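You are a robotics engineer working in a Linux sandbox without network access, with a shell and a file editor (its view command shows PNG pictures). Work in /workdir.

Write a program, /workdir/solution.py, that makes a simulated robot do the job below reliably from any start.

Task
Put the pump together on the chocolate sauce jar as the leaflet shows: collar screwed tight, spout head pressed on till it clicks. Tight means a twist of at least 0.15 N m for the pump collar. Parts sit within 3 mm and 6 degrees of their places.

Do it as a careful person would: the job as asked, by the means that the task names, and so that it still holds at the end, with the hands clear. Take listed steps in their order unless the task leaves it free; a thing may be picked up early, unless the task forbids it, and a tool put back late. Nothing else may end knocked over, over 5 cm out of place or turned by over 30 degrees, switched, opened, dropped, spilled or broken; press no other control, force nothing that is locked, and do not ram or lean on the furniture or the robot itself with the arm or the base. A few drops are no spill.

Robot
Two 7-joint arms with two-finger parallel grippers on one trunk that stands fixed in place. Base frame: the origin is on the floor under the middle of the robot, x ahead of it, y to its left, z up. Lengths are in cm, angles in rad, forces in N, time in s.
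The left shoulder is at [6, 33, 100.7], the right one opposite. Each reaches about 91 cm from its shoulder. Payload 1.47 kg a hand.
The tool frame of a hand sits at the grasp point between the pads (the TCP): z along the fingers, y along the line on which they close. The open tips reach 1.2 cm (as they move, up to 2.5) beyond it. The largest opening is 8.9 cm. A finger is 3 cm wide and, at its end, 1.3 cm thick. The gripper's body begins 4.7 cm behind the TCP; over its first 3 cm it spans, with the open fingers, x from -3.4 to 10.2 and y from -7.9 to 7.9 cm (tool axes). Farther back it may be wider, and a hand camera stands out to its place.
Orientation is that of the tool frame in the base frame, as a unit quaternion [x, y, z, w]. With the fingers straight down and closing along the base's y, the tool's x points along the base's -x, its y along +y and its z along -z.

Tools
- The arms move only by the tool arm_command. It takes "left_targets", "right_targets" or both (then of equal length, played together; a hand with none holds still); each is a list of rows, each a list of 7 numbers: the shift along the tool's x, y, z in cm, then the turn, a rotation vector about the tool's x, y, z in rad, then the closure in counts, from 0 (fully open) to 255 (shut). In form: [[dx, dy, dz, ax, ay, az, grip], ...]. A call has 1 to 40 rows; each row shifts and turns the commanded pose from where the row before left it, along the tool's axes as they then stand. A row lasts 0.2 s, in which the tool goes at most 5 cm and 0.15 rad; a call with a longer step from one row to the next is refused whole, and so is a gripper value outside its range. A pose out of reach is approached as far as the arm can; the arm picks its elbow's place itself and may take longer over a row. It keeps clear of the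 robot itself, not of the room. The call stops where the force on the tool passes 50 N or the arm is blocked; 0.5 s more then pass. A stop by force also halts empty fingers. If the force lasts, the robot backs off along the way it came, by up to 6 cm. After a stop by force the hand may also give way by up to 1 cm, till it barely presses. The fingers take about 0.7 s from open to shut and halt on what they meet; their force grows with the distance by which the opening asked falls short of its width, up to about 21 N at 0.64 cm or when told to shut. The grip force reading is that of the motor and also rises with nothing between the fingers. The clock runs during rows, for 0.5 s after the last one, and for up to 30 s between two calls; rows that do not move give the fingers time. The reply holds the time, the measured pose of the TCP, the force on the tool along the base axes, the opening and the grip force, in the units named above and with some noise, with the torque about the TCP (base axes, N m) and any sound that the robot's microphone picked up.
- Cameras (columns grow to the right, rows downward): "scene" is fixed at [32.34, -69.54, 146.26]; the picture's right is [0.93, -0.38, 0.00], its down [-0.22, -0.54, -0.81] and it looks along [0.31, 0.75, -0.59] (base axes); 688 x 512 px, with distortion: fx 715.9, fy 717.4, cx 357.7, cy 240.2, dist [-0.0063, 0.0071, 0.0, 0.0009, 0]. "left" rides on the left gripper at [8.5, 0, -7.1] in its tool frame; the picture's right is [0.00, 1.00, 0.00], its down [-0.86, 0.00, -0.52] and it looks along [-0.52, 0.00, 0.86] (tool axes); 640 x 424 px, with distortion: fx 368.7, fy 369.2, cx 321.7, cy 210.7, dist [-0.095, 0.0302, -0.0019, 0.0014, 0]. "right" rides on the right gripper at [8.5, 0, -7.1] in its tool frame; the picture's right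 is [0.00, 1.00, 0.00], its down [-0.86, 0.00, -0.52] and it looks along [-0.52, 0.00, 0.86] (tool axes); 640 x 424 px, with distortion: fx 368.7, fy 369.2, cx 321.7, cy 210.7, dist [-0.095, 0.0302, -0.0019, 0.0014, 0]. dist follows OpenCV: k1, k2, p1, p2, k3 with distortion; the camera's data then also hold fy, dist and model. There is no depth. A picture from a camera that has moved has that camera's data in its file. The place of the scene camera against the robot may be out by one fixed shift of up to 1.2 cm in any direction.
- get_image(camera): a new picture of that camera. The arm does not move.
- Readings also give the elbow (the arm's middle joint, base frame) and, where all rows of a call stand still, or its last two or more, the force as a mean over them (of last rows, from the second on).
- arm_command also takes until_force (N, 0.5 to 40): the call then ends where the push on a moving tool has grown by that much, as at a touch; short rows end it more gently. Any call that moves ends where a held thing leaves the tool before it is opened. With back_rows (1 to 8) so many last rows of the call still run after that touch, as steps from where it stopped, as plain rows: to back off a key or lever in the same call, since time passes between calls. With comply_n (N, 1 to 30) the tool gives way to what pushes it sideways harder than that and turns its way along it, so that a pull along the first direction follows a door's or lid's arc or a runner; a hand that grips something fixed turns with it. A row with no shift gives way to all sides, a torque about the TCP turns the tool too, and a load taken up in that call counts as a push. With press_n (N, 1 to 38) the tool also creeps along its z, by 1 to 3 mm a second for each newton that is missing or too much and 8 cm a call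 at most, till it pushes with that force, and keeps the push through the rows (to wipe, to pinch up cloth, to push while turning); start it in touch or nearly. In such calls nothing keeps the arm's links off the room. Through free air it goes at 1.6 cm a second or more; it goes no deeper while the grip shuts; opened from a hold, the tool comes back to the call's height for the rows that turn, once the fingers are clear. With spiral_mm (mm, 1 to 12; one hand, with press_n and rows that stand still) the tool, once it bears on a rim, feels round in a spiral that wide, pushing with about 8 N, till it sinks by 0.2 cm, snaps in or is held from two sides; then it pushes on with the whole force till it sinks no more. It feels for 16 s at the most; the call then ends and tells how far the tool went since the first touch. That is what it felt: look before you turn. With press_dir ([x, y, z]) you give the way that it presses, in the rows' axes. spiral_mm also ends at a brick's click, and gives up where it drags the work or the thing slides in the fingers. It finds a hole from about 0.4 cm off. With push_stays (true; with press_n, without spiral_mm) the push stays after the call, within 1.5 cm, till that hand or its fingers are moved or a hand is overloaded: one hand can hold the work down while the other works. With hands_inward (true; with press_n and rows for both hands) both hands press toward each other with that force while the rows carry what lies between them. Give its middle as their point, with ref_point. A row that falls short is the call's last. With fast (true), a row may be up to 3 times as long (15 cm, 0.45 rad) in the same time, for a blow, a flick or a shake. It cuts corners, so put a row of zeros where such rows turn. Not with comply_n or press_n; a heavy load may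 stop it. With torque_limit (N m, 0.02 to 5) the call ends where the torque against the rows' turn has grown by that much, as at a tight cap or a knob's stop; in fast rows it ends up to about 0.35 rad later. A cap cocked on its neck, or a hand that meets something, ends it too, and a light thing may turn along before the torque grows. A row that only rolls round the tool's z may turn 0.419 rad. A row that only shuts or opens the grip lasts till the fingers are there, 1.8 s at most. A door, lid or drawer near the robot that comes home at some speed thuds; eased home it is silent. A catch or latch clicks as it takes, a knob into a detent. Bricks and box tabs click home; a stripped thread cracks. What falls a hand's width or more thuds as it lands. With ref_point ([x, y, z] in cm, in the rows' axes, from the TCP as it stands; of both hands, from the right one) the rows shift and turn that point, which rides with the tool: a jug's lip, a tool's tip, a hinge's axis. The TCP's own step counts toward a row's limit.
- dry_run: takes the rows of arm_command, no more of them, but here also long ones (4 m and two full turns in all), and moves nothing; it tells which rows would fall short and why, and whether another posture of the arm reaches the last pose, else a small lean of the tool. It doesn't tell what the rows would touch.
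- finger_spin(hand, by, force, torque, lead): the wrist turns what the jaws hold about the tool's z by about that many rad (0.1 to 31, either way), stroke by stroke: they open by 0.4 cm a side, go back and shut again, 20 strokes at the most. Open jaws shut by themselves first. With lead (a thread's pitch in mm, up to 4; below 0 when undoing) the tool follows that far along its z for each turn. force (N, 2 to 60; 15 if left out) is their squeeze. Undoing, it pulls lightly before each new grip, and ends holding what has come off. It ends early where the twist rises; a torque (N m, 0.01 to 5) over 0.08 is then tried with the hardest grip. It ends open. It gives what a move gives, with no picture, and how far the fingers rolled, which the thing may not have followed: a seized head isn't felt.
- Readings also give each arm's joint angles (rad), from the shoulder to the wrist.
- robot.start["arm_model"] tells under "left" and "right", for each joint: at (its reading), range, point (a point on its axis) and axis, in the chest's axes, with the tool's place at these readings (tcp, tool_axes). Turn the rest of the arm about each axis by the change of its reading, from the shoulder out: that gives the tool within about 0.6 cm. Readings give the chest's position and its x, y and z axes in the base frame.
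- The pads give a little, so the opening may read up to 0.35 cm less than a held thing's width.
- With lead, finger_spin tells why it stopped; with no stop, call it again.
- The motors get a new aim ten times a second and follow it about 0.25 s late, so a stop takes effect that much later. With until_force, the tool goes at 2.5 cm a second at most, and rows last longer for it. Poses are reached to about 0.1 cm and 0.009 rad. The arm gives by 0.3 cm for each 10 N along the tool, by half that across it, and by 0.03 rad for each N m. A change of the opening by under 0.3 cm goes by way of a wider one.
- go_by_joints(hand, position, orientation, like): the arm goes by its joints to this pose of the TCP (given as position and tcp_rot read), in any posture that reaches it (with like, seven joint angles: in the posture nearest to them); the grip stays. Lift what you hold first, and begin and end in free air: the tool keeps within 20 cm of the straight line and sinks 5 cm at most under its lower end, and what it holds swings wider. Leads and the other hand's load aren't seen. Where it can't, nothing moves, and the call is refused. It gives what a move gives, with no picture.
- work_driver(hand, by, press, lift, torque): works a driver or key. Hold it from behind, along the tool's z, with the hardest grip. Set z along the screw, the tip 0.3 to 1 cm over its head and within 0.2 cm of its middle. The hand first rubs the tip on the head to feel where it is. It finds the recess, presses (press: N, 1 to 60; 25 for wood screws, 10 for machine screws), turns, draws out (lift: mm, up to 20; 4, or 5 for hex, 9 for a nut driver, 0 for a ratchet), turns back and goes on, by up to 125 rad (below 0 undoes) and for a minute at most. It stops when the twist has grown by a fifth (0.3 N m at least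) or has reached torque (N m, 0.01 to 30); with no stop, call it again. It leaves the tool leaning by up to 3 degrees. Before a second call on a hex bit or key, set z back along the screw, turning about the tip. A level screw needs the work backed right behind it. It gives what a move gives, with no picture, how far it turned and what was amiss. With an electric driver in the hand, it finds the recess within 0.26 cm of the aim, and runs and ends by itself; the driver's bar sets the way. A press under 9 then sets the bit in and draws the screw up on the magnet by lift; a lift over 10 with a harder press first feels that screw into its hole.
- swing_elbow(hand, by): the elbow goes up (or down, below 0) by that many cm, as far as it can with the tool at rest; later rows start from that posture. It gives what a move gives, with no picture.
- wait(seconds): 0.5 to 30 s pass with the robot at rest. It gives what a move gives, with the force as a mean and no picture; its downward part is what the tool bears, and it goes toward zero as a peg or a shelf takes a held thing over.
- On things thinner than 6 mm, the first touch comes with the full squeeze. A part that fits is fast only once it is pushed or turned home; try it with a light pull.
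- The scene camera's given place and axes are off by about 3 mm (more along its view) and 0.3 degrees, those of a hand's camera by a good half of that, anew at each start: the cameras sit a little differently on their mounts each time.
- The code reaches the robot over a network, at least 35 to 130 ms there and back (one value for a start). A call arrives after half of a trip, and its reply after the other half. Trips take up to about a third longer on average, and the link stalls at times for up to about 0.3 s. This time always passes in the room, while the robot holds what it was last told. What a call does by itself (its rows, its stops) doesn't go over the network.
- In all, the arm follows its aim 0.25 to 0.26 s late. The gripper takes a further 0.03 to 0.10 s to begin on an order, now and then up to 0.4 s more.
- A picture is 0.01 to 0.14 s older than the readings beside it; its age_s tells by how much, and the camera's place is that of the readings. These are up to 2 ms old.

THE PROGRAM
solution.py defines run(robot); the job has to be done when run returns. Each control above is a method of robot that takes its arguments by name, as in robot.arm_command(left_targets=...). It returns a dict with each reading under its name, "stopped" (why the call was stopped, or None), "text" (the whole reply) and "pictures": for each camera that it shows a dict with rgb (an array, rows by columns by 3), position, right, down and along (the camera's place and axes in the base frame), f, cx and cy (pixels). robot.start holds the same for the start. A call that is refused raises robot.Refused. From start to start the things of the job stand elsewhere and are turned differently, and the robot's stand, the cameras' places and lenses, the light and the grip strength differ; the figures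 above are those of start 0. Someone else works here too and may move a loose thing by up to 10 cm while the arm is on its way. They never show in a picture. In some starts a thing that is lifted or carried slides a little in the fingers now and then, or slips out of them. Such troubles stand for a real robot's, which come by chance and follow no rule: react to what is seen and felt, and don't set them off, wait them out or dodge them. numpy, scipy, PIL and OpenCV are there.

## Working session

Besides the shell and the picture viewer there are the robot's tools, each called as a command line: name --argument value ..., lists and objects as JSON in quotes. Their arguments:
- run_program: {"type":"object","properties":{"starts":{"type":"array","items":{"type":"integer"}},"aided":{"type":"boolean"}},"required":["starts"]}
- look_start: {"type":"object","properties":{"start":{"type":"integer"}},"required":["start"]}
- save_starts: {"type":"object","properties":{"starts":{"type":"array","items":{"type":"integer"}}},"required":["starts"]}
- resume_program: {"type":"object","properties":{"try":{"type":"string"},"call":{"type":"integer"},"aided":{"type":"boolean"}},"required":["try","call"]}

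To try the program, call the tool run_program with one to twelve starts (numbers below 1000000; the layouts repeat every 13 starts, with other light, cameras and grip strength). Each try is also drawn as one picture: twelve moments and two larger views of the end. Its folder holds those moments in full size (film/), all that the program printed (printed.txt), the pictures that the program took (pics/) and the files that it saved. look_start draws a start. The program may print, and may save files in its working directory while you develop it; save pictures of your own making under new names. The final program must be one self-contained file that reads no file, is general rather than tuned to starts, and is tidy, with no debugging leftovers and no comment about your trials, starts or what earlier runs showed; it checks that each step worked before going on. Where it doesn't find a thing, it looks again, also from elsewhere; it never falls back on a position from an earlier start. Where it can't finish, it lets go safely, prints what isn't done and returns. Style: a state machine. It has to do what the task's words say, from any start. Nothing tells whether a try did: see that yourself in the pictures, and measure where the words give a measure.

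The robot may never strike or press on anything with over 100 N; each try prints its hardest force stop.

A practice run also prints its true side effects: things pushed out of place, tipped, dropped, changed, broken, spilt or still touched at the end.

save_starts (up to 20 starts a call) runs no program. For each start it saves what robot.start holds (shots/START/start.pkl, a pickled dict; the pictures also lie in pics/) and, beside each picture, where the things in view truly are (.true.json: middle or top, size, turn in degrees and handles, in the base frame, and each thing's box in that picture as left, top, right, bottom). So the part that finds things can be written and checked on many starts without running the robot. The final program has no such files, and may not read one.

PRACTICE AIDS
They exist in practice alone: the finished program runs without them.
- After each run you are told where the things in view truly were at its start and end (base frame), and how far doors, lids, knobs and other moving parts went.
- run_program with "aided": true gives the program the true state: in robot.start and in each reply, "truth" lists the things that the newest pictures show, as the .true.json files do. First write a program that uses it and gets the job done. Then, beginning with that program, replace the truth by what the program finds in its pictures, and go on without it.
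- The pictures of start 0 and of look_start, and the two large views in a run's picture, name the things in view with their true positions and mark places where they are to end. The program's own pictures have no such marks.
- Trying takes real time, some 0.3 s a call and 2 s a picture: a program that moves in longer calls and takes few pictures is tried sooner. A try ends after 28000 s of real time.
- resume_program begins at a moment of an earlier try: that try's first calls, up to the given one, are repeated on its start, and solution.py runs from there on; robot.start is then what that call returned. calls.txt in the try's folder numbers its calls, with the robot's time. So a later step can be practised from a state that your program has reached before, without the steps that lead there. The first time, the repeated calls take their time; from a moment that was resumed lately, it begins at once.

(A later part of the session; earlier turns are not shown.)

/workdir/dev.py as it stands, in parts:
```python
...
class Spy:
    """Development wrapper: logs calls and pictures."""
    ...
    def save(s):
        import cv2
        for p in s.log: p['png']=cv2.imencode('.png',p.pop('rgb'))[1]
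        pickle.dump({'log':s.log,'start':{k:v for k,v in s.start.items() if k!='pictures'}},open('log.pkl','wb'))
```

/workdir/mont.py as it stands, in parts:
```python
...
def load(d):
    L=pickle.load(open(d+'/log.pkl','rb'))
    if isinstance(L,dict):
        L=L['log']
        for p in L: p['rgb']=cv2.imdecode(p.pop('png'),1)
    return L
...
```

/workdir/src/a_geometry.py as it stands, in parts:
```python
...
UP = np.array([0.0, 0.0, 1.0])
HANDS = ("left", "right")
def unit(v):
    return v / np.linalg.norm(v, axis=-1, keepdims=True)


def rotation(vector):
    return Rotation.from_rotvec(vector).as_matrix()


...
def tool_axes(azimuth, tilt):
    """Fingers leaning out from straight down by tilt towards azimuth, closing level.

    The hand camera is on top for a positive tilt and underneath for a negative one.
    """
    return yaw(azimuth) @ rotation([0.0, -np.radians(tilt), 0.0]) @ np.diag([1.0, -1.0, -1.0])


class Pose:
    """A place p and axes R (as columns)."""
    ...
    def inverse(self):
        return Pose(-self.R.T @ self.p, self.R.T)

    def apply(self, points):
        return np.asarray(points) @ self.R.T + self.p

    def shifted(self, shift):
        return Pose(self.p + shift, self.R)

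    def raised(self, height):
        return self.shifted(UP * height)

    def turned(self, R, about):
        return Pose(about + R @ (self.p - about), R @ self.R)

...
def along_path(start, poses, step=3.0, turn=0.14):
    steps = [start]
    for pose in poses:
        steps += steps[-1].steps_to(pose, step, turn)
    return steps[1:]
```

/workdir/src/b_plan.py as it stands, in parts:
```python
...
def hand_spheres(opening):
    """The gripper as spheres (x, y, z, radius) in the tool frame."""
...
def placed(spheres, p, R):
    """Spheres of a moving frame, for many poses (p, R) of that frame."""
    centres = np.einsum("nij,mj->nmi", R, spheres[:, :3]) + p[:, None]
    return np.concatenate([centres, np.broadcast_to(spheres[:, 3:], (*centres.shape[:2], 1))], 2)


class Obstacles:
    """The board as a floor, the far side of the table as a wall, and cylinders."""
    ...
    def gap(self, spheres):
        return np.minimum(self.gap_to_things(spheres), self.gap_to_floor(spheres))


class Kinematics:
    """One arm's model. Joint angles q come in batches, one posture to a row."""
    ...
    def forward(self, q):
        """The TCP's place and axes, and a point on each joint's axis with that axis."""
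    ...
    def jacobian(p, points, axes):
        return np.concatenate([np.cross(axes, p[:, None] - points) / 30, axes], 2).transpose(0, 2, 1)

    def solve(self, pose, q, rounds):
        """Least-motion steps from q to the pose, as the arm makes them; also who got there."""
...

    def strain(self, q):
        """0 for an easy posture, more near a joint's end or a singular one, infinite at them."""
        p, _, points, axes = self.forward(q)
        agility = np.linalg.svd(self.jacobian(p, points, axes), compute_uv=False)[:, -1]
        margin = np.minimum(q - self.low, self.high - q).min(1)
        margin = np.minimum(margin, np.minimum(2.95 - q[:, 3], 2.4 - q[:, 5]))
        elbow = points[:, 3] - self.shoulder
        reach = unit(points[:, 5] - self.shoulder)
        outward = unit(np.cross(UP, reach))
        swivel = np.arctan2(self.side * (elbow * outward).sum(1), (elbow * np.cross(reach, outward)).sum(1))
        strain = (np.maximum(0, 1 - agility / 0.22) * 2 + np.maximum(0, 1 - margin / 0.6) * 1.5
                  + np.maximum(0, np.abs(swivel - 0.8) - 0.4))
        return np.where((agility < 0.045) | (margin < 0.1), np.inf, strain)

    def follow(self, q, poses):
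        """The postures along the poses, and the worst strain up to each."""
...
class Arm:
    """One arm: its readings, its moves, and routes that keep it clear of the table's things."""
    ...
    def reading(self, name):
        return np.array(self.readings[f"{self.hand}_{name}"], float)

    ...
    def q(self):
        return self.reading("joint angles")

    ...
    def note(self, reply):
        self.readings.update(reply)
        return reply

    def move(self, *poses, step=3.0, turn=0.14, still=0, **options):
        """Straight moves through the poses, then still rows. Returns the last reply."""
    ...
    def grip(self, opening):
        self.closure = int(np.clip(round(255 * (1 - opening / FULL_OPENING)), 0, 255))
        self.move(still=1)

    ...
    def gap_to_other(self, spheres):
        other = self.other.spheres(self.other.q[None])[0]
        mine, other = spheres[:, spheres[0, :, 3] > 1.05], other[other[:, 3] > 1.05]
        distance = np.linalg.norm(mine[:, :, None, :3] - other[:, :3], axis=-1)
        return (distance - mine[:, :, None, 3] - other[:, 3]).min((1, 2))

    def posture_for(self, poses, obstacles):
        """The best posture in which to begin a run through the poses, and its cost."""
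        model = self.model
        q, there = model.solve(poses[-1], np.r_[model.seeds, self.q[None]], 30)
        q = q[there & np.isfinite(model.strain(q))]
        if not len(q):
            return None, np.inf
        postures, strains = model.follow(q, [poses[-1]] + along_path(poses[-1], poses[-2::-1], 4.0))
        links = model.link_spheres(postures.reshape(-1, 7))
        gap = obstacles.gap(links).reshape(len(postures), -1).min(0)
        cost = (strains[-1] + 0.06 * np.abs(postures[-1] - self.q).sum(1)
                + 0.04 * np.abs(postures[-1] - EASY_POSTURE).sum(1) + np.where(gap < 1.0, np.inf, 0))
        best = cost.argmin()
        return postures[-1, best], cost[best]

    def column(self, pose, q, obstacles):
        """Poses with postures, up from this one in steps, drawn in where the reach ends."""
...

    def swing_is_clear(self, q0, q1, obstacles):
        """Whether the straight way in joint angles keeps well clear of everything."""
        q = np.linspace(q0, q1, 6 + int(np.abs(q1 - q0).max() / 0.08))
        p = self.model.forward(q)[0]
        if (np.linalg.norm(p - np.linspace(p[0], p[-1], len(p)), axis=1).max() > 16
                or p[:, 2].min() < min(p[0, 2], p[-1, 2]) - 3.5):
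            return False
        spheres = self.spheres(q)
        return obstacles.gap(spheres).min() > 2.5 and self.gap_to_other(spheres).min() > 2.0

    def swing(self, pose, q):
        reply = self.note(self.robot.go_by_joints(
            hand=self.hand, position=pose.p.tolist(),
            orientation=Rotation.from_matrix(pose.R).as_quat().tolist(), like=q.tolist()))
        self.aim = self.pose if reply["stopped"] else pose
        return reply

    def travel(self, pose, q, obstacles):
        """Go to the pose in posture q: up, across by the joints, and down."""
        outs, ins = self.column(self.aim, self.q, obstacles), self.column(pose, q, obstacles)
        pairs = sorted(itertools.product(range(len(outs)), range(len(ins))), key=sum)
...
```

```bash
cd /workdir; python3 - <<'E'
import re
s=open('src/b_plan.py').read()
i=s.index('    def swing(self, pose, q):')
s=s[:i]+'''    def swing(self, q, pose=None):
        if pose is None:
            p, R, _, _ = self.model.forward(q[None])
            pose = Pose(p[0], R[0])
        reply = self.note(self.robot.go_by_joints(
            hand=self.hand, position=pose.p.tolist(),
            orientation=Rotation.from_matrix(pose.R).as_quat().tolist(), like=q.tolist()))
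        self.aim = self.pose if reply["stopped"] else pose
        return reply

    def way_between(self, q0, q1, obstacles):
        """A posture from which both of these can be swung to, or None."""
        model = self.model
        spread = np.random.default_rng(1).normal(size=(400, 7)) * np.linspace(0, 0.8, 400)[:, None]
        vias = np.clip((q0 + q1) / 2 + spread, model.low + 0.2, model.high - 0.2)
        ends = model.forward(np.array([q0, q1]))[0]
        detour = np.linalg.norm(model.forward(vias)[0] - ends.mean(0) - UP * 4, axis=1)
        for via in vias[np.argsort(detour + 4 * np.linalg.norm(spread, axis=1))[:40]]:
            if self.swing_is_clear(q0, via, obstacles) and self.swing_is_clear(via, q1, obstacles):
                return via
        return None

    def travel(self, pose, q, obstacles):
        """Go to the pose in posture q: up, across by the joints, and down."""
        outs, ins = self.column(self.aim, self.q, obstacles), self.column(pose, q, obstacles)
        pairs = sorted(itertools.product(range(len(outs)), range(len(ins))), key=sum)
        i, j = next(((i, j) for i, j in pairs if self.swing_is_clear(outs[i][1], ins[j][1], obstacles)),
                    (None, None))
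        via = None
        if i is None:
            i, j = len(outs) - 1, len(ins) - 1
            via = self.way_between(outs[i][1], ins[j][1], obstacles)
            if via is None:
                return False
        if i:
            self.move(*[p for p, _ in outs[1:i + 1]])
        if via is not None:
            self.swing(via)
        self.swing(ins[j][1], ins[j][0])
        if j:
            self.move(*[p for p, _ in ins[j - 1::-1]])
        return True


'''
open('src/b_plan.py','w').write(s)
E
cat > mock.py <<'E'
import json
class Mock:
    class Refused(Exception): pass
    def __init__(s,i):
        s.start=pickle.load(open(f'/workdir/shots/{i}/start.pkl','rb')); s.k={h:Kinematics(s.start,h) for h in HANDS}
        T={}
        for c in ['scene','left','right']:
            for t in json.load(open(f'/workdir/shots/{i}/pics/000_{c}.true.json'))['things']: T[t['name']]=t
        s.start['truth']=list(T.values()); s.T=T
        s.q={h:np.array(s.start[h+'_joint angles']) for h in HANDS}; s.w={h:8.89 for h in HANDS}; s.clock=0
    def reply(s):
        o={'stopped':None,'text':'','clock':round(s.clock,1),'pictures':{}}
        for h in HANDS:
            p,R,_,_=s.k[h].forward(s.q[h][None])
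            o.update({h+'_position':p[0],h+'_tcp_rot':Rotation.from_matrix(R[0]).as_quat(),h+'_joint angles':s.q[h],h+'_width':round(s.w[h],2),h+'_wrist_force':[0,0,0],h+'_moment':[0,0,0],h+'_gripper_force':0})
        return o
    def arm_command(s,**k):
        h='left' if 'left_targets' in k else 'right'; p,R,_,_=s.k[h].forward(s.q[h][None]); P=Pose(p[0],R[0])
        for r in k[h+'_targets']:
            P=P@Pose(r[:3],rotation(r[3:6])); q,ok=s.k[h].solve(P,s.q[h][None],4); s.q[h]=q[0]; s.clock+=.2; s.w[h]=8.89*(1-r[6]/255)
            if not ok[0]: print('   !! short',h,P.p,q)
        s.clock+=.5; return s.reply()
    def go_by_joints(s,hand,position,orientation,like):
        s.clock+=.4+1.3*np.abs(s.q[hand]-like).max(); s.q[hand]=np.array(like); return s.reply()
    def get_image(s,camera):
        o=s.reply(); o['pictures']={camera:dict(s.start['pictures'][camera])}; return o
E
cat src/a_geometry.py src/b_plan.py dev.py proto.py > solution.py; cat solution.py mock.py > /tmp/m.py; echo 'job(Spy(Mock(0)))' >> /tmp/m.py; python3 /tmp/m.py | grep -v pic | cut -c1-170
```

```text
cost 0.8572419857786847 [-1.77  1.07  2.19  2.37 -1.24  1.16  0.86]
  #1 t=1.3 arm_c l 4  [ 43.77  15.11 112.38] az 180.0 tilt 0.1 F [0, 0, 0] M [0, 0, 0] w 8.86 0 
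  #2 t=3.9 go_by l 0  [48.19 24.03 94.4 ] az 261.7 tilt 31.9 F [0, 0, 0] M [0, 0, 0] w 8.86 0 q [-0.61  0.4   1.19  1.89 -0.69  1.62 -0.99] 
  #3 t=6.6 go_by l 0  [ 52.  32. 110.] az -0.0 tilt 35.0 F [0, 0, 0] M [0, 0, 0] w 8.86 0 q [-1.75  1.05  2.26  2.28 -1.17  1.23  0.82] 
  #4 t=7.5 arm_c l 2  [ 52.  32. 106.] az -0.0 tilt 35.0 F [0, 0, 0] M [0, 0, 0] w 8.86 0 
plan time 0.23749393499999993
cost 0.9047481799803343 [-1.77  1.07  2.19  2.37 -1.24  1.16  0.86]
  #5 t=9.9 go_by r 0  [ 57.63 -13.03  97.98] az 115.0 tilt 30.9 F [0, 0, 0] M [0, 0, 0] w 8.89 0 q [-0.48  0.35  1.17  1.88 -0.94  1.2  -0.89] 
  #6 t=12.6 go_by r 0  [ 52. -32. 110.] az 0.0 tilt 35.0 F [0, 0, 0] M [0, 0, 0] w 8.89 0 q [-1.75  1.05  2.26  2.28 -1.17  1.23  0.82] 
  #7 t=13.5 arm_c r 2  [ 52. -32. 106.] az 0.0 tilt 35.0 F [0, 0, 0] M [0, 0, 0] w 8.89 0 
plan time 0.32068176300000006
cost inf NoneTraceback (most recent call last):
  File "/tmp/m.py", line 491, in <module>
    job(Spy(Mock(0)))
    ~~~^^^^^^^^^^^^^^
  File "/tmp/m.py", line 441, in job
    go(a,g.raised(7),g); a.grip(6); pic('right','pregrasp')
    ~~^^^^^^^^^^^^^^^^^
  File "/tmp/m.py", line 432, in go
    t=time.process_time(); q,c=a.posture_for(poses,obs); print('cost',c,q); assert a.travel(poses[0],q,obs); print('plan time',time.process_time()-t)
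                                                                                   ~~~~~~~~^^^^^^^^^^^^^^^^
  File "/tmp/m.py", line 367, in travel
    outs, ins = self.column(self.aim, self.q, obstacles), self.column(pose, q, obstacles)
                                                          ~~~~~~~~~~~^^^^^^^^^^^^^^^^^^^^
  File "/tmp/m.py", line 319, in column
    least = min(1.0, obstacles.gap_to_things(self.spheres(q[None]))[0] - 0.3)
                                                          ~^^^^^^
TypeError: 'NoneType' object is not subscriptable
```

```bash
cd /workdir; cat > proto.py <<'E'
Z=74.8
def frame(a):
    a=unit(a); u=unit(-UP+a*a[2]); return np.c_[u,np.cross(a,u),a]
def run(robot):
    spy=Spy(robot)
    try: job(spy)
    finally: spy.save()
def setup(r):
    rd=dict(r.start); A={h:Arm(r,h,rd) for h in HANDS}; A['left'].other=A['right']; A['right'].other=A['left']
    for a in A.values(): a.closure=255 if a.reading('gripper_force')>8 else int(round(255*(1-a.opening/8.89)))
    return A
def job(r):
    A=setup(r); L,R_=A['left'],A['right']
    J=np.array([69.5,6,88.7]); obs=Obstacles(Z,95,[(J-UP*13.9,J,5.6),(np.array([62.5,20,Z]),np.array([62.5,20,83.3]),1.)])
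    def go(a,*poses):
        t=time.process_time(); q,c=a.posture_for(poses,obs); print('cost',c,q); assert a.travel(poses[0],q,obs); print('plan time',time.process_time()-t)
    def pic(c,tag): r.tag=tag; r.get_image(camera=c)
    def park(a): go(a,Pose([52,a.model.side*32,106],tool_axes(0,35)))
    def watch(a):
        R=tool_axes(-70*a.model.side,90); go(a,Pose(J-15*R[:,2]+UP*7,R))
    park(L); park(R_); pic('right',''); pic('left','')
    t=r.truth['pump barrel']; an=np.radians(t['yaw']-90); P=frame(np.array([np.cos(an),np.sin(an),0.052]))
    fl=np.array(t['centre'])+P[:,2]*5.65; a=R_
    R=P@tool_axes(15,95); g=Pose(fl-R[:,2]*1.2,R); print(R[:,2],obs.gap(placed(hand_spheres(6),g.p[None],g.R[None])),obs.gap(placed(hand_spheres(3.6),g.p[None],g.R[None])))
    R=P@tool_axes(0,95); g=Pose(fl-R[:,2]*1.4-P[:,2]*2.5,R); print(R[:,2],obs.gap(placed(hand_spheres(5),g.p[None],g.R[None])),obs.gap(placed(hand_spheres(3.6),g.p[None],g.R[None])))
    go(a,g.raised(7),g); a.grip(5); pic('right','pregrasp')
    a.move(g,step=1,until_force=8); pic('right','at grasp'); a.grip(0); pic('right','gripped')
    a.move(g.raised(6)); pic('right','lifted')
    a.load=np.array([[*(g.inverse().apply(fl-P[:,2]*d)),1.8] for d in(0,3,6,9,11)])
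    R=tool_axes(25,95); g=Pose(J+UP*11-R[:,2]*1.4,R)
    go(a,g.raised(2),g.raised(-9)); watch(L); a.move(g); pic('right','over'); pic('left','over')
    a.move(g.raised(-8.9),step=1,until_force=6); pic('right','in'); pic('left','in')
    a.grip(6); a.load=a.load[:0]; pic('left','released'); a.move(g.raised(-3)); pic('right','after')
    park(L); park(a); watch(R_)
    F=J+UP*1.0; a=L
    s=r.truth['pump spring']['centre']; R=tool_axes(-20,45); g=Pose([s[0],s[1],Z+4.6],R)
    go(a,g.raised(7),g); a.grip(4.5); pic('left','pregrasp')
    a.move(g,step=1,until_force=8); pic('left','at grasp'); a.grip(0); pic('left','gripped')
    a.move(g.raised(8)); pic('left','lifted'); a.move(g.raised(20))
    g=Pose(F+UP*5.6,R); a.move(g.raised(4),g); pic('left','over'); pic('right','over')
    a.move(g.raised(-2.5),step=.3,until_force=3); pic('left','in'); pic('right','in')
    a.grip(4.5); pic('left','released'); a.move(g.raised(4)); pic('left','after'); pic('right','after')
    s=r.truth['pump plunger']['centre']; g=Pose([s[0],s[1],Z+8.0],R)
    a.move(g.raised(17),g.raised(6)); pic('left','pregrasp')
    a.move(g,step=1,until_force=8); pic('left','at grasp'); a.grip(0); pic('left','gripped')
    a.move(g.raised(2),step=.5); a.move(g.raised(8)); pic('left','lifted'); a.move(g.raised(20))
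    g=Pose(F+UP*9,R); a.move(g.raised(4),g); pic('left','over'); pic('right','over')
    a.move(g.raised(-6),step=.3,until_force=3,still=3); pic('left','in'); pic('right','in')
    a.grip(4.5); pic('left','released'); a.move(g.raised(4)); pic('left','after'); pic('right','after')
E
cat src/a_geometry.py src/b_plan.py dev.py proto.py > solution.py; cat solution.py mock.py > /tmp/m.py; echo 'job(Spy(Mock(0)))' >> /tmp/m.py; python3 /tmp/m.py | grep -v pic | cut -c1-170 | tail -n +11
```

```text
plan time 0.3145199169999999
[-0.12  0.26 -0.96] [-0.05] [-0.09]
[ 0.08  0.11 -0.99] [0.33] [0.33]
cost 0.41502723299303934 [-0.31  1.23  1.31  1.22 -1.15  1.31 -0.08]
  #10 t=15.8 go_by r 0  [69.48 -7.24 84.85] az 53.0 tilt 8.0 F [0, 0, 0] M [0, 0, 0] w 8.89 0 q [-0.31  1.23  1.31  1.22 -1.15  1.31 -0.08] 
plan time 0.12496936599999997
  #11 t=16.5 arm_c r 1  [69.48 -7.24 84.85] az 53.0 tilt 8.0 F [0, 0, 0] M [0, 0, 0] w 4.99 0 
  #13 t=18.4 arm_c r 7 {'until_force': 8} [69.48 -7.24 77.85] az 53.0 tilt 8.0 F [0, 0, 0] M [0, 0, 0] w 4.99 0 
  #15 t=19.1 arm_c r 1  [69.48 -7.24 77.85] az 53.0 tilt 8.0 F [0, 0, 0] M [0, 0, 0] w 0.0 0 
  #17 t=20.0 arm_c r 2  [69.48 -7.24 83.85] az 53.0 tilt 8.0 F [0, 0, 0] M [0, 0, 0] w 0.0 0 
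cost 1.090685961081765 [-0.13  1.38  1.33  1.74 -0.07 -1.18 -1.24]
  #19 t=23.3 arm_c r 14  [ 64.84  -9.12 111.85] az 53.0 tilt 8.0 F [0, 0, 0] M [0, 0, 0] w 0.0 0 
  #20 t=25.7 go_by r 0  [ 68.05   1.69 122.16] az 67.2 tilt 85.5 F [0, 0, 0] M [0, 0, 0] w 0.0 0 q [-0.66  1.12  1.68  1.63 -0.17  0.25 -0.41] 
  #21 t=27.9 go_by r 0  [ 68.24   5.41 109.58] az 25.0 tilt 95.0 F [0, 0, 0] M [0, 0, 0] w 0.0 0 q [-0.15  1.24  1.43  1.74  0.12 -1.13 -1.32] 
  #22 t=29.2 arm_c r 4  [ 68.24   5.41 101.58] az 25.0 tilt 95.0 F [0, 0, 0] M [0, 0, 0] w 0.0 0 
plan time 0.3789526780000001
cost 0.5463129487897087 [-0.73  1.26  0.85  1.36 -2.17 -1.01  0.86]
  #23 t=32.4 go_by l 0  [ 64.37  20.1  103.7 ] az -70.0 tilt 90.0 F [0, 0, 0] M [0, 0, 0] w 8.86 0 q [-0.75  1.1   0.89  1.38 -2.14 -1.02  1.  ] 
  #24 t=33.7 arm_c l 4  [64.37 20.1  95.7 ] az -70.0 tilt 90.0 F [0, 0, 0] M [0, 0, 0] w 8.86 0 
plan time 0.176860056
  #25 t=34.4 arm_c r 1  [68.24  5.41 99.58] az 25.0 tilt 95.0 F [0, 0, 0] M [0, 0, 0] w 0.0 0 
  #28 t=36.7 arm_c r 9 {'until_force': 6} [68.24  5.41 90.68] az 25.0 tilt 95.0 F [0, 0, 0] M [0, 0, 0] w 0.0 0 
  #31 t=37.4 arm_c r 1  [68.24  5.41 90.68] az 25.0 tilt 95.0 F [0, 0, 0] M [0, 0, 0] w 6.0 0 
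  #33 t=38.3 arm_c r 2  [68.24  5.41 96.58] az 25.0 tilt 95.0 F [0, 0, 0] M [0, 0, 0] w 6.0 0 
cost 0.5830493818798463 [-1.77  1.07  2.19  2.37 -1.24  1.16  0.86]
  #35 t=39.6 arm_c l 4  [ 64.37  20.1  103.7 ] az -70.0 tilt 90.0 F [0, 0, 0] M [0, 0, 0] w 8.86 0 
  #36 t=42.9 go_by l 0  [ 52.  32. 106.] az 0.0 tilt 35.0 F [0, 0, 0] M [0, 0, 0] w 8.86 0 q [-1.77  1.07  2.19  2.37 -1.24  1.16  0.86] 
plan time 0.17415734599999988
cost 0.73139846044435 [-1.77  1.07  2.19  2.37 -1.24  1.16  0.86]
  #37 t=45.0 arm_c r 8  [ 68.24   5.41 112.58] az 25.0 tilt 95.0 F [0, 0, 0] M [0, 0, 0] w 6.0 0 
  #38 t=47.3 go_by r 0  [ 58.39 -13.09 114.95] az 65.5 tilt 84.7 F [0, 0, 0] M [0, 0, 0] w 6.0 0 q [-1.25  1.42  1.83  2.18 -0.34  0.38  0.01] 
  #39 t=48.8 go_by r 0  [ 52. -32. 110.] az 0.0 tilt 35.0 F [0, 0, 0] M [0, 0, 0] w 6.0 0 q [-1.75  1.05  2.26  2.28 -1.17  1.23  0.82] 
  #40 t=49.7 arm_c r 2  [ 52. -32. 106.] az 0.0 tilt 35.0 F [0, 0, 0] M [0, 0, 0] w 6.0 0 
plan time 0.25385205300000013
cost 0.5075804998282503 [-0.67  1.4   1.11  1.45 -2.28 -0.67  0.83]
  #41 t=52.5 go_by r 0  [ 64.37  -8.1  103.7 ] az 70.0 tilt 90.0 F [0, 0, 0] M [0, 0, 0] w 6.0 0 q [-0.69  1.22  1.14  1.47 -2.24 -0.68  0.97] 
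  #42 t=53.8 arm_c r 4  [64.37 -8.1  95.7 ] az 70.0 tilt 90.0 F [0, 0, 0] M [0, 0, 0] w 6.0 0 
plan time 0.19628495500000032
cost 0.2854497317779119 [-0.99  1.06  1.47  2.35 -2.12  0.82  1.42]
  #43 t=55.3 go_by l 0  [55.9  9.7 86.4] az -20.0 tilt 45.0 F [0, 0, 0] M [0, 0, 0] w 8.86 0 q [-0.99  1.06  1.47  2.35 -2.12  0.82  1.42] 
plan time 0.1868201039999997
  #44 t=56.0 arm_c l 1  [55.9  9.7 86.4] az -20.0 tilt 45.0 F [0, 0, 0] M [0, 0, 0] w 4.5 0 
  #46 t=57.9 arm_c l 7 {'until_force': 8} [55.9  9.7 79.4] az -20.0 tilt 45.0 F [0, 0, 0] M [0, 0, 0] w 4.5 0 
  #48 t=58.6 arm_c l 1  [55.9  9.7 79.4] az -20.0 tilt 45.0 F [0, 0, 0] M [0, 0, 0] w 0.0 0 
  #50 t=59.7 arm_c l 3  [55.9  9.7 87.4] az -20.0 tilt 45.0 F [0, 0, 0] M [0, 0, 0] w 0.0 0 
  #52 t=61.0 arm_c l 4  [55.9  9.7 99.4] az -20.0 tilt 45.0 F [0, 0, 0] M [0, 0, 0] w 0.0 0 
  #53 t=62.9 arm_c l 7  [69.5  6.  95.3] az -20.0 tilt 45.0 F [0, 0, 0] M [0, 0, 0] w 0.0 0 
  #56 t=65.2 arm_c l 9 {'until_force': 3} [69.5  6.  92.8] az -20.0 tilt 45.0 F [0, 0, 0] M [0, 0, 0] w 0.0 0 
  #59 t=65.9 arm_c l 1  [69.5  6.  92.8] az -20.0 tilt 45.0 F [0, 0, 0] M [0, 0, 0] w 4.5 0 
  #61 t=67.0 arm_c l 3  [69.5  6.  99.3] az -20.0 tilt 45.0 F [0, 0, 0] M [0, 0, 0] w 4.5 0 
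  #64 t=69.5 arm_c l 10  [62.5 20.  88.8] az -20.0 tilt 45.0 F [0, 0, 0] M [0, 0, 0] w 4.5 0 
  #66 t=71.2 arm_c l 6 {'until_force': 8} [62.5 20.  82.8] az -20.0 tilt 45.0 F [0, 0, 0] M [0, 0, 0] w 4.5 0 
  #68 t=71.9 arm_c l 1  [62.5 20.  82.8] az -20.0 tilt 45.0 F [0, 0, 0] M [0, 0, 0] w 0.0 0 
  #70 t=73.2 arm_c l 4  [62.5 20.  84.8] az -20.0 tilt 45.0 F [0, 0, 0] M [0, 0, 0] w 0.0 0 
  #71 t=74.1 arm_c l 2  [62.5 20.  90.8] az -20.0 tilt 45.0 F [0, 0, 0] M [0, 0, 0] w 0.0 0 
  #73 t=75.4 arm_c l 4  [ 62.5  20.  102.8] az -20.0 tilt 45.0 F [0, 0, 0] M [0, 0, 0] w 0.0 0 
  #74 t=77.5 arm_c l 8  [69.5  6.  98.7] az -20.0 tilt 45.0 F [0, 0, 0] M [0, 0, 0] w 0.0 0 
  #77 t=82.6 arm_c l 23 {'until_force': 3} [69.5  6.  92.7] az -20.0 tilt 45.0 F [0, 0, 0] M [0, 0, 0] w 0.0 0 
  #80 t=83.3 arm_c l 1  [69.5  6.  92.7] az -20.0 tilt 45.0 F [0, 0, 0] M [0, 0, 0] w 4.5 0 
  #82 t=84.6 arm_c l 4  [ 69.5   6.  102.7] az -20.0 tilt 45.0 F [0, 0, 0] M [0, 0, 0] w 4.5 0 
```

run_program --starts '[0]' --aided true

```text
start 0: the program crashed; ended at 8 s after 4 calls; force stops 0; side effects: none; picture: runs/006_start0/film.png
truly, at the start (base frame, cm): pump barrel middle [67.7, -9.6, 76.3], turned 143.0 degrees; pump spring middle [55.9, 9.7, 76.8], turned -17.0 degrees; pump plunger middle [62.5, 20.0, 79.0], turned -90.0 degrees; pump collar middle [73.6, -24.6, 76.2], turned -16.0 degrees; spout head middle [56.0, 3.3, 76.3], turned -75.0 degrees; chocolate sauce jar middle [69.5, 6.0, 81.7], turned -90.0 degrees; sauce pump board middle [73.5, 6.0, 76.1], turned -90.0 degrees
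truly, at the end (base frame, cm): pump barrel middle [67.7, -9.6, 76.3], turned 143.0 degrees; pump spring middle [55.9, 9.7, 76.8], turned -17.0 degrees; pump plunger middle [62.5, 20.0, 79.0], turned -90.0 degrees; pump collar middle [73.6, -24.6, 76.2], turned -16.0 degrees; spout head middle [56.0, 3.3, 76.3], turned -75.0 degrees; chocolate sauce jar middle [69.5, 6.0, 81.7], turned -90.0 degrees
cost 0.8572419857786847 [-1.77  1.07  2.19  2.37 -1.24  1.16  0.86]
  #1 t=1.8 arm_c l 4  [ 43.84  15.17 112.29] az 180.0 tilt 0.0 F [0.4, -0.5, 0.7] M [-0.01, 0.02, -0.01] w 8.87 0.1
  #2 t=4.4 go_by l 0  [48.2  24.09 94.36] az 261.7 tilt 31.8 F [1.0, 0.3, 0.4] M [-0.04, 0.06, 0.04] w 8.87 0.0 q [-0.6   0.38  1.17  1.9  -0.67  1.61 -1.  ]
  #3 t=7.2 go_by l 0  [ 52.02  32.01 110.05] az 0.1 tilt 35.0 F [-1.1, 0.7, 0.9] M [-0.01, 0.01, -0.02] w 8.87 0.2 q [-1.75  1.04  2.26  2.28 -1.16  1.23  0.82]
  #4 t=8.2 arm_c l 2  [ 52.    32.   105.94] az 0.1 tilt 34.9 F [0.7, -0.1, 0.2] M [-0.02, 0.01, -0.01] w 8.87 0.1
plan time 0.361358662
cost 0.9048681799803342 [-1.77  1.07  2.19  2.37 -1.24  1.16  0.86]
Traceback (most recent call last):
  File "solution.py", line 422, in run
    try: job(spy)
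         ~~~^^^^^
  File "solution.py", line 437, in job
    park(L); park(R_); pic('right',''); pic('left','')
             ~~~~^^^^
  File "solution.py", line 434, in park
    def park(a): go(a,Pose([52,a.model.side*32,106],tool_axes(0,35)))
                 ~~^^^^^^^^^^^^^^^^^^^^^^^^^^^^^^^^^^^^^^^^^^^^^^^^^^
  File "solution.py", line 432, in go
    t=time.process_time(); q,c=a.posture_for(poses,obs); print('cost',c,q); assert a.travel(poses[0],q,obs); print('plan time',time.process_time()-t)
                                                                                   ~~~~~~~~^^^^^^^^^^^^^^^^
AssertionError
```

```bash
cd /workdir; d=$(ls -d runs/* | tail -1); echo $d; grep -v -e '^cost' -e '^plan' $d/printed.txt | cut -c1-230 | sed -n 12,75p
```

```text
runs/006_start0
         ~~~^^^^^
  File "solution.py", line 437, in job
    park(L); park(R_); pic('right',''); pic('left','')
             ~~~~^^^^
  File "solution.py", line 434, in park
    def park(a): go(a,Pose([52,a.model.side*32,106],tool_axes(0,35)))
                 ~~^^^^^^^^^^^^^^^^^^^^^^^^^^^^^^^^^^^^^^^^^^^^^^^^^^
  File "solution.py", line 432, in go
    t=time.process_time(); q,c=a.posture_for(poses,obs); print('cost',c,q); assert a.travel(poses[0],q,obs); print('plan time',time.process_time()-t)
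                                                                                   ~~~~~~~~^^^^^^^^^^^^^^^^
AssertionError
```

```bash
cd /workdir; python3 - <<'E'
s=open('src/b_plan.py').read()
i=s.index('    def swing_is_clear(')
s=s[:i]+'''    def is_clear(self, q, obstacles):
        spheres = self.spheres(q)
        return obstacles.gap(spheres).min() > 2.0 and self.gap_to_other(spheres).min() > 2.0

    def swings_between(self, q0, q1, obstacles):
        """Postures that lead from q0 to q1 by straight swings of the joints, or None."""
        model = self.model
        ends = model.forward(np.array([q0, q1]))[0]
        for count in (1, 2, 4):
            stops = model.solve_place(np.linspace(*ends, count + 1), np.linspace(q0, q1, count + 1))
            for a, b in zip(stops, stops[1:]):
                q = np.linspace(a, b, 6 + int(np.abs(b - a).max() / 0.08))
                p = model.forward(q)[0]
                if (np.linalg.norm(p - np.linspace(p[0], p[-1], len(p)), axis=1).max() > 10
                        or p[:, 2].min() < min(p[0, 2], p[-1, 2]) - 3.5 or not self.is_clear(q, obstacles)):
                    break
            else:
                return stops[1:]
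        return None

    def swing(self, q, pose=None):
        if pose is None:
            p, R, _, _ = self.model.forward(q[None])
            pose = Pose(p[0], R[0])
        reply = self.note(self.robot.go_by_joints(
            hand=self.hand, position=pose.p.tolist(),
            orientation=Rotation.from_matrix(pose.R).as_quat().tolist(), like=q.tolist()))
        self.aim = self.pose if reply["stopped"] else pose
        return reply

    def travel(self, poses, obstacles):
        """Go up, across and down to the first pose, in a posture that suits all the poses."""
        model = self.model
        q, cost = self.posture_for(poses, obstacles)
        if q is None:
            return False
        outs, ins = self.column(self.aim, self.q, obstacles), self.column(poses[0], q, obstacles)
        by_joints = None
        for height in np.arange(min(self.aim.p[2], poses[0].p[2]), obstacles.floor + 42, 4.0):
            rise, fall = ([c for c in column if c is column[0] or c[0].p[2] < height + 2]
                          for column in (outs, ins))
            up, down = [p for p, _ in rise[1:]], [p for p, _ in fall[::-1]]
            across = along_path(rise[-1][0], down[:1])
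            postures, strains = model.follow(rise[-1][1][None], across + along_path(down[0], down[1:] + poses[1:]))
            if strains[-1, 0] < cost + 0.2 and self.is_clear(postures[:len(across), 0], obstacles):
                self.move(*up, *down, still=1)
                return True
            if by_joints is None:
                stops = self.swings_between(rise[-1][1], fall[-1][1], obstacles)
                by_joints = None if stops is None else (up, stops, down)
            else:
                break
        if by_joints is None:
            return False
        up, stops, down = by_joints
        if up:
            self.move(*up)
        for stop in stops[:-1]:
            self.swing(stop)
        self.swing(stops[-1], down[0])
        self.move(*down[1:], still=1)
        return True


'''
s=s.replace('''    def strain(self, q):''','''    def solve_place(self, places, q):
        """The postures nearest to q that put the TCP at these places, however it is turned."""
        for _ in range(12):
            p, _, points, axes = self.forward(q)
            J = self.jacobian(p, points, axes)[:, :3]
            JT = J.transpose(0, 2, 1)
            step = (JT @ np.linalg.solve(J @ JT + 0.02 * np.eye(3), (places - p)[..., None] / 30))[..., 0]
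            q = np.clip(q + step, self.low + 0.05, self.high - 0.05)
        return q

    def strain(self, q):''')
open('src/b_plan.py','w').write(s)
s=open('proto.py').read()
s=s.replace("q,c=a.posture_for(poses,obs); print('cost',c,q); assert a.travel(poses[0],q,obs);","assert a.travel(list(poses),obs);")
open('proto.py','w').write(s)
E
cat src/a_geometry.py src/b_plan.py dev.py proto.py > solution.py; cat solution.py mock.py > /tmp/m.py; echo 'job(Spy(Mock(0)))' >> /tmp/m.py; python3 /tmp/m.py | grep -v pic | cut -c1-170 | sed 's/F \[0, 0, 0\] M \[0, 0, 0\]//' | head -50
```

```text
  #1 t=5.3 arm_c l 24  [ 52.06  31.98 106.03] az 0.0 tilt 35.1  w 8.86 0 
plan time 0.21436302299999987Traceback (most recent call last):
  File "/tmp/m.py", line 512, in <module>
    job(Spy(Mock(0)))
    ~~~^^^^^^^^^^^^^^
  File "/tmp/m.py", line 457, in job
    park(L); park(R_); pic('right',''); pic('left','')
             ~~~~^^^^
  File "/tmp/m.py", line 454, in park
    def park(a): go(a,Pose([52,a.model.side*32,106],tool_axes(0,35)))
                 ~~^^^^^^^^^^^^^^^^^^^^^^^^^^^^^^^^^^^^^^^^^^^^^^^^^^
  File "/tmp/m.py", line 452, in go
    t=time.process_time(); assert a.travel(list(poses),obs); print('plan time',time.process_time()-t)
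                                  ~~~~~~~~^^^^^^^^^^^^^^^^^
AssertionError
```

```bash
cd /workdir; cat solution.py mock.py > /tmp/m.py; cat >> /tmp/m.py <<'E'
r=Spy(Mock(0)); A=setup(r); L,R=A['left'],A['right']; J=np.array([69.5,6,88.7]); obs=Obstacles(Z,95,[(J-UP*13.9,J,5.6)])
L.travel([Pose([52,32,106],tool_axes(0,35))],obs); print(L.q,L.model.forward(L.q[None])[2][0])
P=Pose([52,-32,106],tool_axes(0,35)); q1,c=R.posture_for([P],obs); q0=R.q; m=R.model
ends=m.forward(np.array([q0,q1]))[0]
for count in(1,2,4):
    stops=m.solve_place(np.linspace(*ends,count+1),np.linspace(q0,q1,count+1))
    for a,b in zip(stops,stops[1:]):
        q=np.linspace(a,b,20); p=m.forward(q)[0]; S=R.spheres(q)
        print(count,b,np.linalg.norm(p-np.linspace(p[0],p[-1],20),axis=1).max(),p[:,2].min()-min(p[0,2],p[-1,2]),obs.gap(S).min(),R.gap_to_other(S).min())
E
python3 /tmp/m.py
```

```text
  #1 t=5.3 arm_c l 24  [ 52.06  31.98 106.03] az 0.0 tilt 35.1 F [0, 0, 0] M [0, 0, 0] w 8.86 0 
[-0.21 -0.48  0.22  2.47  0.18  0.53 -0.11] [[  6.    32.99 100.72]
 [  6.    32.99 100.72]
 [ -7.34  30.19 126.66]
 [ -2.66  30.01 129.04]
 [ 31.7   31.19 121.89]
 [ 31.7   31.19 121.89]
 [ 43.45  31.99 118.29]]
1 [-1.77  1.07  2.19  2.37 -1.24  1.16  0.86] 26.2334192829552 -23.65064452523336 5.516521896381448 25.855935633042563
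2 [-0.41 -0.18  1.06  1.98 -0.69  1.63 -0.79] 0.589886207193732 0.0 17.92 23.442215598370318
2 [-1.77  1.07  2.19  2.37 -1.24  1.16  0.86] 15.115035398770784 -13.564269790525401 14.2975663245102 23.442215598370318
4 [ 0.35 -0.26  0.32  1.95 -0.4   1.58 -1.61] 0.20622524926250174 0.0 17.92 27.221960327147848
4 [-0.41 -0.18  1.06  1.98 -0.69  1.63 -0.79] 0.11588909092367065 0.0 17.92 23.442215598370318
4 [-1.41  0.32  2.09  1.97 -0.89  1.69  0.04] 4.410116097085737 -3.6216457114534677 17.92 23.442215598370318
4 [-1.77  1.07  2.19  2.37 -1.24  1.16  0.86] 2.9373788602972226 -1.624037838418218 17.92 33.35848341463733
```

```bash
cd /workdir; python3 - <<'E'
s=open('src/b_plan.py').read()
i=s.index('    def swings_between('); j=s.index('    def swing(self')
s=s[:i]+'''    def swing_is_clear(self, q0, q1, obstacles):
        q = np.linspace(q0, q1, 6 + int(np.abs(q1 - q0).max() / 0.08))
        p = self.model.forward(q)[0]
        return (np.linalg.norm(p - np.linspace(p[0], p[-1], len(p)), axis=1).max() < 10
                and p[:, 2].min() > min(p[0, 2], p[-1, 2]) - 3.5 and self.is_clear(q, obstacles))

    def swings_between(self, q0, q1, obstacles):
        """Postures that lead from q0 to q1 by straight swings of the joints, or None."""
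        ends = self.model.forward(np.array([q0, q1]))[0]
        chain = self.model.solve_place(np.linspace(*ends, 9), np.linspace(q0, q1, 9))
        stops = [0]
        while stops[-1] < 8:
            here = stops[-1]
            stops.append(next((k for k in range(8, here, -1)
                               if self.swing_is_clear(chain[here], chain[k], obstacles)), None))
            if stops[-1] is None:
                return None
        return chain[stops[1:]]

'''+s[j:]
s=s.replace('''        best = cost.argmin()
        return postures[-1, best], cost[best]''','''        best = cost.argmin()
        return (postures[-1, best], strains[-1, best]) if np.isfinite(cost[best]) else (None, np.inf)''')
s=s.replace("and its cost.","and its strain.").replace("q, cost = self.posture_for","q, strain = self.posture_for").replace("strains[-1, 0] < cost + 0.2","strains[-1, 0] < strain + 0.4")
open('src/b_plan.py','w').write(s)
s=open('proto.py').read()
s=s.replace("Pose([52,a.model.side*32,106],tool_axes(0,35))","Pose([58,a.model.side*32,104],tool_axes(-10*a.model.side,30))")
open('proto.py','w').write(s)
E
cat src/a_geometry.py src/b_plan.py dev.py proto.py > solution.py; cat solution.py mock.py > /tmp/m.py; echo 'job(Spy(Mock(0)))' >> /tmp/m.py; python3 /tmp/m.py | grep -v pic | cut -c1-170 | sed 's/F \[0, 0, 0\] M \[0, 0, 0\]//' | head -50
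```

```text
  #1 t=3.0 go_by l 0  [ 52.67  25.66 104.14] az -81.2 tilt 38.7  w 8.89 0 q [-0.91  0.05  1.4   1.92 -0.72  1.42 -0.63] 
  #2 t=4.0 go_by l 0  [ 54.44  27.78 104.09] az -56.7 tilt 28.4  w 8.89 0 q [-1.28  0.33  1.78  1.93 -0.83  1.41 -0.22] 
  #3 t=5.4 go_by l 0  [ 58.  32. 104.] az -10.0 tilt 30.0  w 8.89 0 q [-1.57  1.    1.97  2.15 -1.17  1.1   0.59] 
  #4 t=6.1 arm_c l 1  [ 58.  32. 104.] az -10.0 tilt 30.0  w 8.86 0 
plan time 0.37724019399999986
  #5 t=11.2 arm_c r 23  [ 58.03 -32.02 104.02] az 10.0 tilt 30.0  w 8.89 0 
plan time 0.31476769399999993
[-0.12  0.26 -0.96] [-0.05] [-0.09]
[ 0.08  0.11 -0.99] [0.33] [0.33]
  #8 t=13.0 go_by r 0  [69.48 -7.24 84.85] az 53.0 tilt 8.0  w 8.89 0 q [-0.01  0.86  0.57  1.28 -0.42  1.   -0.35] 
  #9 t=13.7 arm_c r 1  [69.48 -7.24 84.85] az 53.0 tilt 8.0  w 8.89 0 
plan time 0.34830744400000024
  #10 t=14.4 arm_c r 1  [69.48 -7.24 84.85] az 53.0 tilt 8.0  w 4.99 0 
  #12 t=16.3 arm_c r 7 {'until_force': 8} [69.48 -7.24 77.85] az 53.0 tilt 8.0  w 4.99 0 
  #14 t=17.0 arm_c r 1  [69.48 -7.24 77.85] az 53.0 tilt 8.0  w 0.0 0 
  #16 t=17.9 arm_c r 2  [69.48 -7.24 83.85] az 53.0 tilt 8.0  w 0.0 0 
  #18 t=19.6 arm_c r 6  [69.48 -7.24 95.85] az 53.0 tilt 8.0  w 0.0 0 
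  #19 t=21.4 go_by r 0  [68.86 -0.92 98.71] az 64.8 tilt 50.9  w 0.0 0 q [-0.47  0.7   1.03  1.82 -0.24  0.17 -0.81] 
  #20 t=23.6 go_by r 0  [ 68.24   5.41 101.58] az 25.0 tilt 95.0  w 0.0 0 q [-0.13  1.38  1.33  1.74 -0.07 -1.18 -1.24] 
  #21 t=24.3 arm_c r 1  [ 68.24   5.41 101.58] az 25.0 tilt 95.0  w 0.0 0 
plan time 0.7916021369999999
  #22 t=26.7 go_by l 0  [61.98 24.56 98.81] az -46.5 tilt 81.1  w 8.86 0 q [-1.27  1.12  1.18  2.05 -1.88 -0.43  0.74] 
  #23 t=28.0 go_by l 0  [64.37 20.1  95.7 ] az -70.0 tilt 90.0  w 8.86 0 q [-0.71  1.23  0.79  1.37 -2.1  -1.04  0.82] 
  #24 t=28.7 arm_c l 1  [64.37 20.1  95.7 ] az -70.0 tilt 90.0  w 8.86 0 
plan time 0.26775395700000004
  #25 t=29.4 arm_c r 1  [68.24  5.41 99.58] az 25.0 tilt 95.0  w 0.0 0 
  #28 t=31.7 arm_c r 9 {'until_force': 6} [68.24  5.41 90.68] az 25.0 tilt 95.0  w 0.0 0 
  #31 t=32.4 arm_c r 1  [68.24  5.41 90.68] az 25.0 tilt 95.0  w 6.0 0 
  #33 t=33.3 arm_c r 2  [68.24  5.41 96.58] az 25.0 tilt 95.0  w 6.0 0 
  #35 t=35.4 go_by l 0  [ 60.39  27.54 100.89] az -23.9 tilt 57.7  w 8.86 0 q [-1.61  1.04  1.63  2.33 -1.52  0.27  0.68] 
  #36 t=36.8 go_by l 0  [ 58.  32. 104.] az -10.0 tilt 30.0  w 8.86 0 q [-1.57  1.    1.97  2.15 -1.17  1.1   0.59] 
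  #37 t=37.5 arm_c l 1  [ 58.  32. 104.] az -10.0 tilt 30.0  w 8.86 0 
plan time 0.23339024800000008
  #38 t=40.0 go_by r 0  [ 61.84 -17.97 101.22] az 46.8 tilt 62.6  w 6.0 0 q [-1.32  1.24  1.6   2.2  -0.81  0.35 -0.08] 
  #39 t=41.3 go_by r 0  [ 58. -32. 104.] az 10.0 tilt 30.0  w 6.0 0 q [-1.57  1.    1.97  2.15 -1.17  1.1   0.59] 
  #40 t=42.0 arm_c r 1  [ 58. -32. 104.] az 10.0 tilt 30.0  w 6.0 0 
plan time 0.2842698429999997
  #41 t=44.3 go_by r 0  [ 62.78 -14.07  97.78] az 57.1 tilt 84.6  w 6.0 0 q [-1.03  1.33  1.23  1.89 -2.09 -0.36  0.77] 
  #42 t=45.3 go_by r 0  [64.37 -8.1  95.7 ] az 70.0 tilt 90.0  w 6.0 0 q [-0.67  1.4   1.11  1.45 -2.28 -0.67  0.83] 
  #43 t=46.0 arm_c r 1  [64.37 -8.1  95.7 ] az 70.0 tilt 90.0  w 6.0 0 
plan time 0.19444935399999963
  #44 t=48.7 arm_c l 11  [55.9  9.7 86.4] az -20.0 tilt 45.0  w 8.86 0 
plan time 0.22519945599999946
  #45 t=49.4 arm_c l 1  [55.9  9.7 86.4] az -20.0 tilt 45.0  w 4.5 0 
  #47 t=51.3 arm_c l 7 {'until_force': 8} [55.9  9.7 79.4] az -20.0 tilt 45.0  w 4.5 0 
  #49 t=52.0 arm_c l 1  [55.9  9.7 79.4] az -20.0 tilt 45.0  w 0.0 0 
  #51 t=53.1 arm_c l 3  [55.9  9.7 87.4] az -20.0 tilt 45.0  w 0.0 0 
  #53 t=54.4 arm_c l 4  [55.9  9.7 99.4] az -20.0 tilt 45.0  w 0.0 0 
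  #54 t=56.3 arm_c l 7  [69.5  6.  95.3] az -20.0 tilt 45.0  w 0.0 0 
  #57 t=58.6 arm_c l 9 {'until_force': 3} [69.5  6.  92.8] az -20.0 tilt 45.0  w 0.0 0 
```

run_program --starts '[0]' --aided true

```text
start 0: the program crashed; ended at 28 s after 20 calls; force stops 0; side effects: pump barrel is still touched; picture: runs/007_start0/film.png
truly, at the start (base frame, cm): pump barrel middle [67.7, -9.6, 76.3], turned 143.0 degrees; pump spring middle [55.9, 9.7, 76.8], turned -17.0 degrees; pump plunger middle [62.5, 20.0, 79.0], turned -90.0 degrees; pump collar middle [73.6, -24.6, 76.2], turned -16.0 degrees; spout head middle [56.0, 3.3, 76.3], turned -75.0 degrees; chocolate sauce jar middle [69.5, 6.0, 81.7], turned -90.0 degrees; sauce pump board middle [73.5, 6.0, 76.1], turned -90.0 degrees
truly, at the end (base frame, cm): pump barrel middle [69.0, -2.4, 95.6], turned 156.0 degrees; pump spring middle [55.9, 9.7, 76.8], turned -17.0 degrees; pump plunger middle [62.5, 20.0, 79.0], turned -90.0 degrees; pump collar middle [73.6, -24.6, 76.2], turned -16.0 degrees; spout head middle [56.0, 3.3, 76.3], turned -75.0 degrees; chocolate sauce jar middle [69.5, 6.0, 81.7], turned -90.0 degrees; sauce pump board middle [73.5, 6.0, 76.1], turned -90.0 degrees; sauce pump leaflet middle [110.4, 8.0, 87.3], turned -101.0 degrees
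0.5 arm_c r 7 {'until_force': 8} [69.42 -7.19 77.85] az 52.9 tilt 7.9 F [0.3, 0.8, -0.1] M [0.0, 0.02, -0.02] w 5.0 0.0
  #13 pic 3 right at grasp ('eaflet', [110.4, 8.0, 87.3], -101.0, 0)
  #14 t=22.3 arm_c r 1  [69.41 -7.19 77.85] az 52.9 tilt 7.9 F [-0.1, 0.7, 0.3] M [-0.03, 0.03, -0.02] w 2.82 20.8
  #15 pic 4 right gripped ('eaflet', [110.4, 8.0, 87.3], -101.0, 0)
  #16 t=23.5 arm_c r 2  [69.58 -7.27 83.9 ] az 52.9 tilt 7.9 F [0.8, -0.4, -0.4] M [-0.01, 0.0, -0.03] w 2.82 20.6
  #17 pic 5 right lifted ('barrel', [67.8, -9.7, 82.4], 143.0, 87) ('eaflet', [110.4, 8.0, 87.3], -101.0, 0)
  #18 t=26.2 arm_c r 6  [69.37 -7.09 95.86] az 53.0 tilt 7.9 F [0.4, 0.7, -0.8] M [0.0, 0.01, -0.01] w 2.82 20.7
  #19 t=28.2 go_by r 0  [68.83 -0.93 98.72] az 64.9 tilt 50.5 F [-1.6, -0.4, -0.6] M [-0.07, 0.0, 0.04] w 2.82 21.0 q [-0.47  0.69  1.03  1.82 -0.25  0.18 -0.81]
   !! refused go_by_joints it found no way there; nothing moved
Traceback (most recent call last):
  File "solution.py", line 445, in run
    try: job(spy)
         ~~~^^^^^
  File "solution.py", line 470, in job
    go(a,g.raised(2),g.raised(-9)); watch(L); a.move(g); pic('right','over'); pic('left','over')
    ~~^^^^^^^^^^^^^^^^^^^^^^^^^^^^
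  File "solution.py", line 455, in go
    t=time.process_time(); assert a.travel(list(poses),obs); print('plan time',time.process_time()-t)
                                  ~~~~~~~~^^^^^^^^^^^^^^^^^
  File "solution.py", line 405, in travel
    self.swing(stops[-1], down[0])
    ~~~~~~~~~~^^^^^^^^^^^^^^^^^^^^
  File "solution.py", line 370, in swing
    reply = self.note(self.robot.go_by_joints(
                      ~~~~~~~~~~~~~~~~~~~~~~~^
  File "solution.py", line 422, in call
    try: o=getattr(s.r,name)(**k)
           ~~~~~~~~~~~~~~~~~^^^^^
Refused: it found no way there; nothing moved
```

```bash
cd /workdir; d=$(ls -d runs/* | tail -1); echo $d; grep -v -e '^cost' -e '^plan' $d/printed.txt | cut -c1-230 | sed -n 12,62p
```

```text
runs/007_start0
  #10 t=17.1 arm_c r 1  [69.51 -7.22 84.86] az 52.9 tilt 7.9 F [0.3, 0.0, 0.2] M [-0.01, -0.02, 0.03] w 5.0 0.0
  #11 pic 2 right pregrasp ('eaflet', [110.4, 8.0, 87.3], -101.0, 0)
  #12 t=20.5 arm_c r 7 {'until_force': 8} [69.42 -7.19 77.85] az 52.9 tilt 7.9 F [0.3, 0.8, -0.1] M [0.0, 0.02, -0.02] w 5.0 0.0
  #13 pic 3 right at grasp ('eaflet', [110.4, 8.0, 87.3], -101.0, 0)
  #14 t=22.3 arm_c r 1  [69.41 -7.19 77.85] az 52.9 tilt 7.9 F [-0.1, 0.7, 0.3] M [-0.03, 0.03, -0.02] w 2.82 20.8
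  #15 pic 4 right gripped ('eaflet', [110.4, 8.0, 87.3], -101.0, 0)
  #16 t=23.5 arm_c r 2  [69.58 -7.27 83.9 ] az 52.9 tilt 7.9 F [0.8, -0.4, -0.4] M [-0.01, 0.0, -0.03] w 2.82 20.6
  #17 pic 5 right lifted ('barrel', [67.8, -9.7, 82.4], 143.0, 87) ('eaflet', [110.4, 8.0, 87.3], -101.0, 0)
  #18 t=26.2 arm_c r 6  [69.37 -7.09 95.86] az 53.0 tilt 7.9 F [0.4, 0.7, -0.8] M [0.0, 0.01, -0.01] w 2.82 20.7
  #19 t=28.2 go_by r 0  [68.83 -0.93 98.72] az 64.9 tilt 50.5 F [-1.6, -0.4, -0.6] M [-0.07, 0.0, 0.04] w 2.82 21.0 q [-0.47  0.69  1.03  1.82 -0.25  0.18 -0.81]
   !! refused go_by_joints it found no way there; nothing moved
Traceback (most recent call last):
  File "solution.py", line 445, in run
    try: job(spy)
         ~~~^^^^^
  File "solution.py", line 470, in job
    go(a,g.raised(2),g.raised(-9)); watch(L); a.move(g); pic('right','over'); pic('left','over')
    ~~^^^^^^^^^^^^^^^^^^^^^^^^^^^^
  File "solution.py", line 455, in go
    t=time.process_time(); assert a.travel(list(poses),obs); print('plan time',time.process_time()-t)
                                  ~~~~~~~~^^^^^^^^^^^^^^^^^
  File "solution.py", line 405, in travel
    self.swing(stops[-1], down[0])
    ~~~~~~~~~~^^^^^^^^^^^^^^^^^^^^
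  File "solution.py", line 370, in swing
    reply = self.note(self.robot.go_by_joints(
                      ~~~~~~~~~~~~~~~~~~~~~~~^
  File "solution.py", line 422, in call
    try: o=getattr(s.r,name)(**k)
           ~~~~~~~~~~~~~~~~~^^^^^
Refused: it found no way there; nothing moved
```

```bash
cd /workdir; cat > p2.py <<'E'
def job(r):
    print(list(r.start.keys()))
    if 'arm_model' not in r.start: return
    A=setup(r); L,a=A['left'],A['right']
    J=np.array([69.5,6,88.7]); R=tool_axes(25,95); g=Pose(J+UP*13-R[:,2]*1.4,R)
    q0=a.q; P0=a.pose
    for d in [(0,0,0),(0,0,2),(0,0,4),(0,0,8),(-10,-10,0),(-10,-10,8)]:
        P=g.shifted(d); q,ok=a.model.solve(P,np.array([[-0.13,1.38,1.33,1.74,-0.07,-1.18,-1.24]]),20)
        print('try',d,q,ok)
        try: a.swing(q[0],P); a.swing(q0,P0)
        except r.Refused: pass
    a.move(g.raised(2),g)
E
cat src/a_geometry.py src/b_plan.py dev.py proto.py p2.py > solution.py
```

```text
(no output)
```

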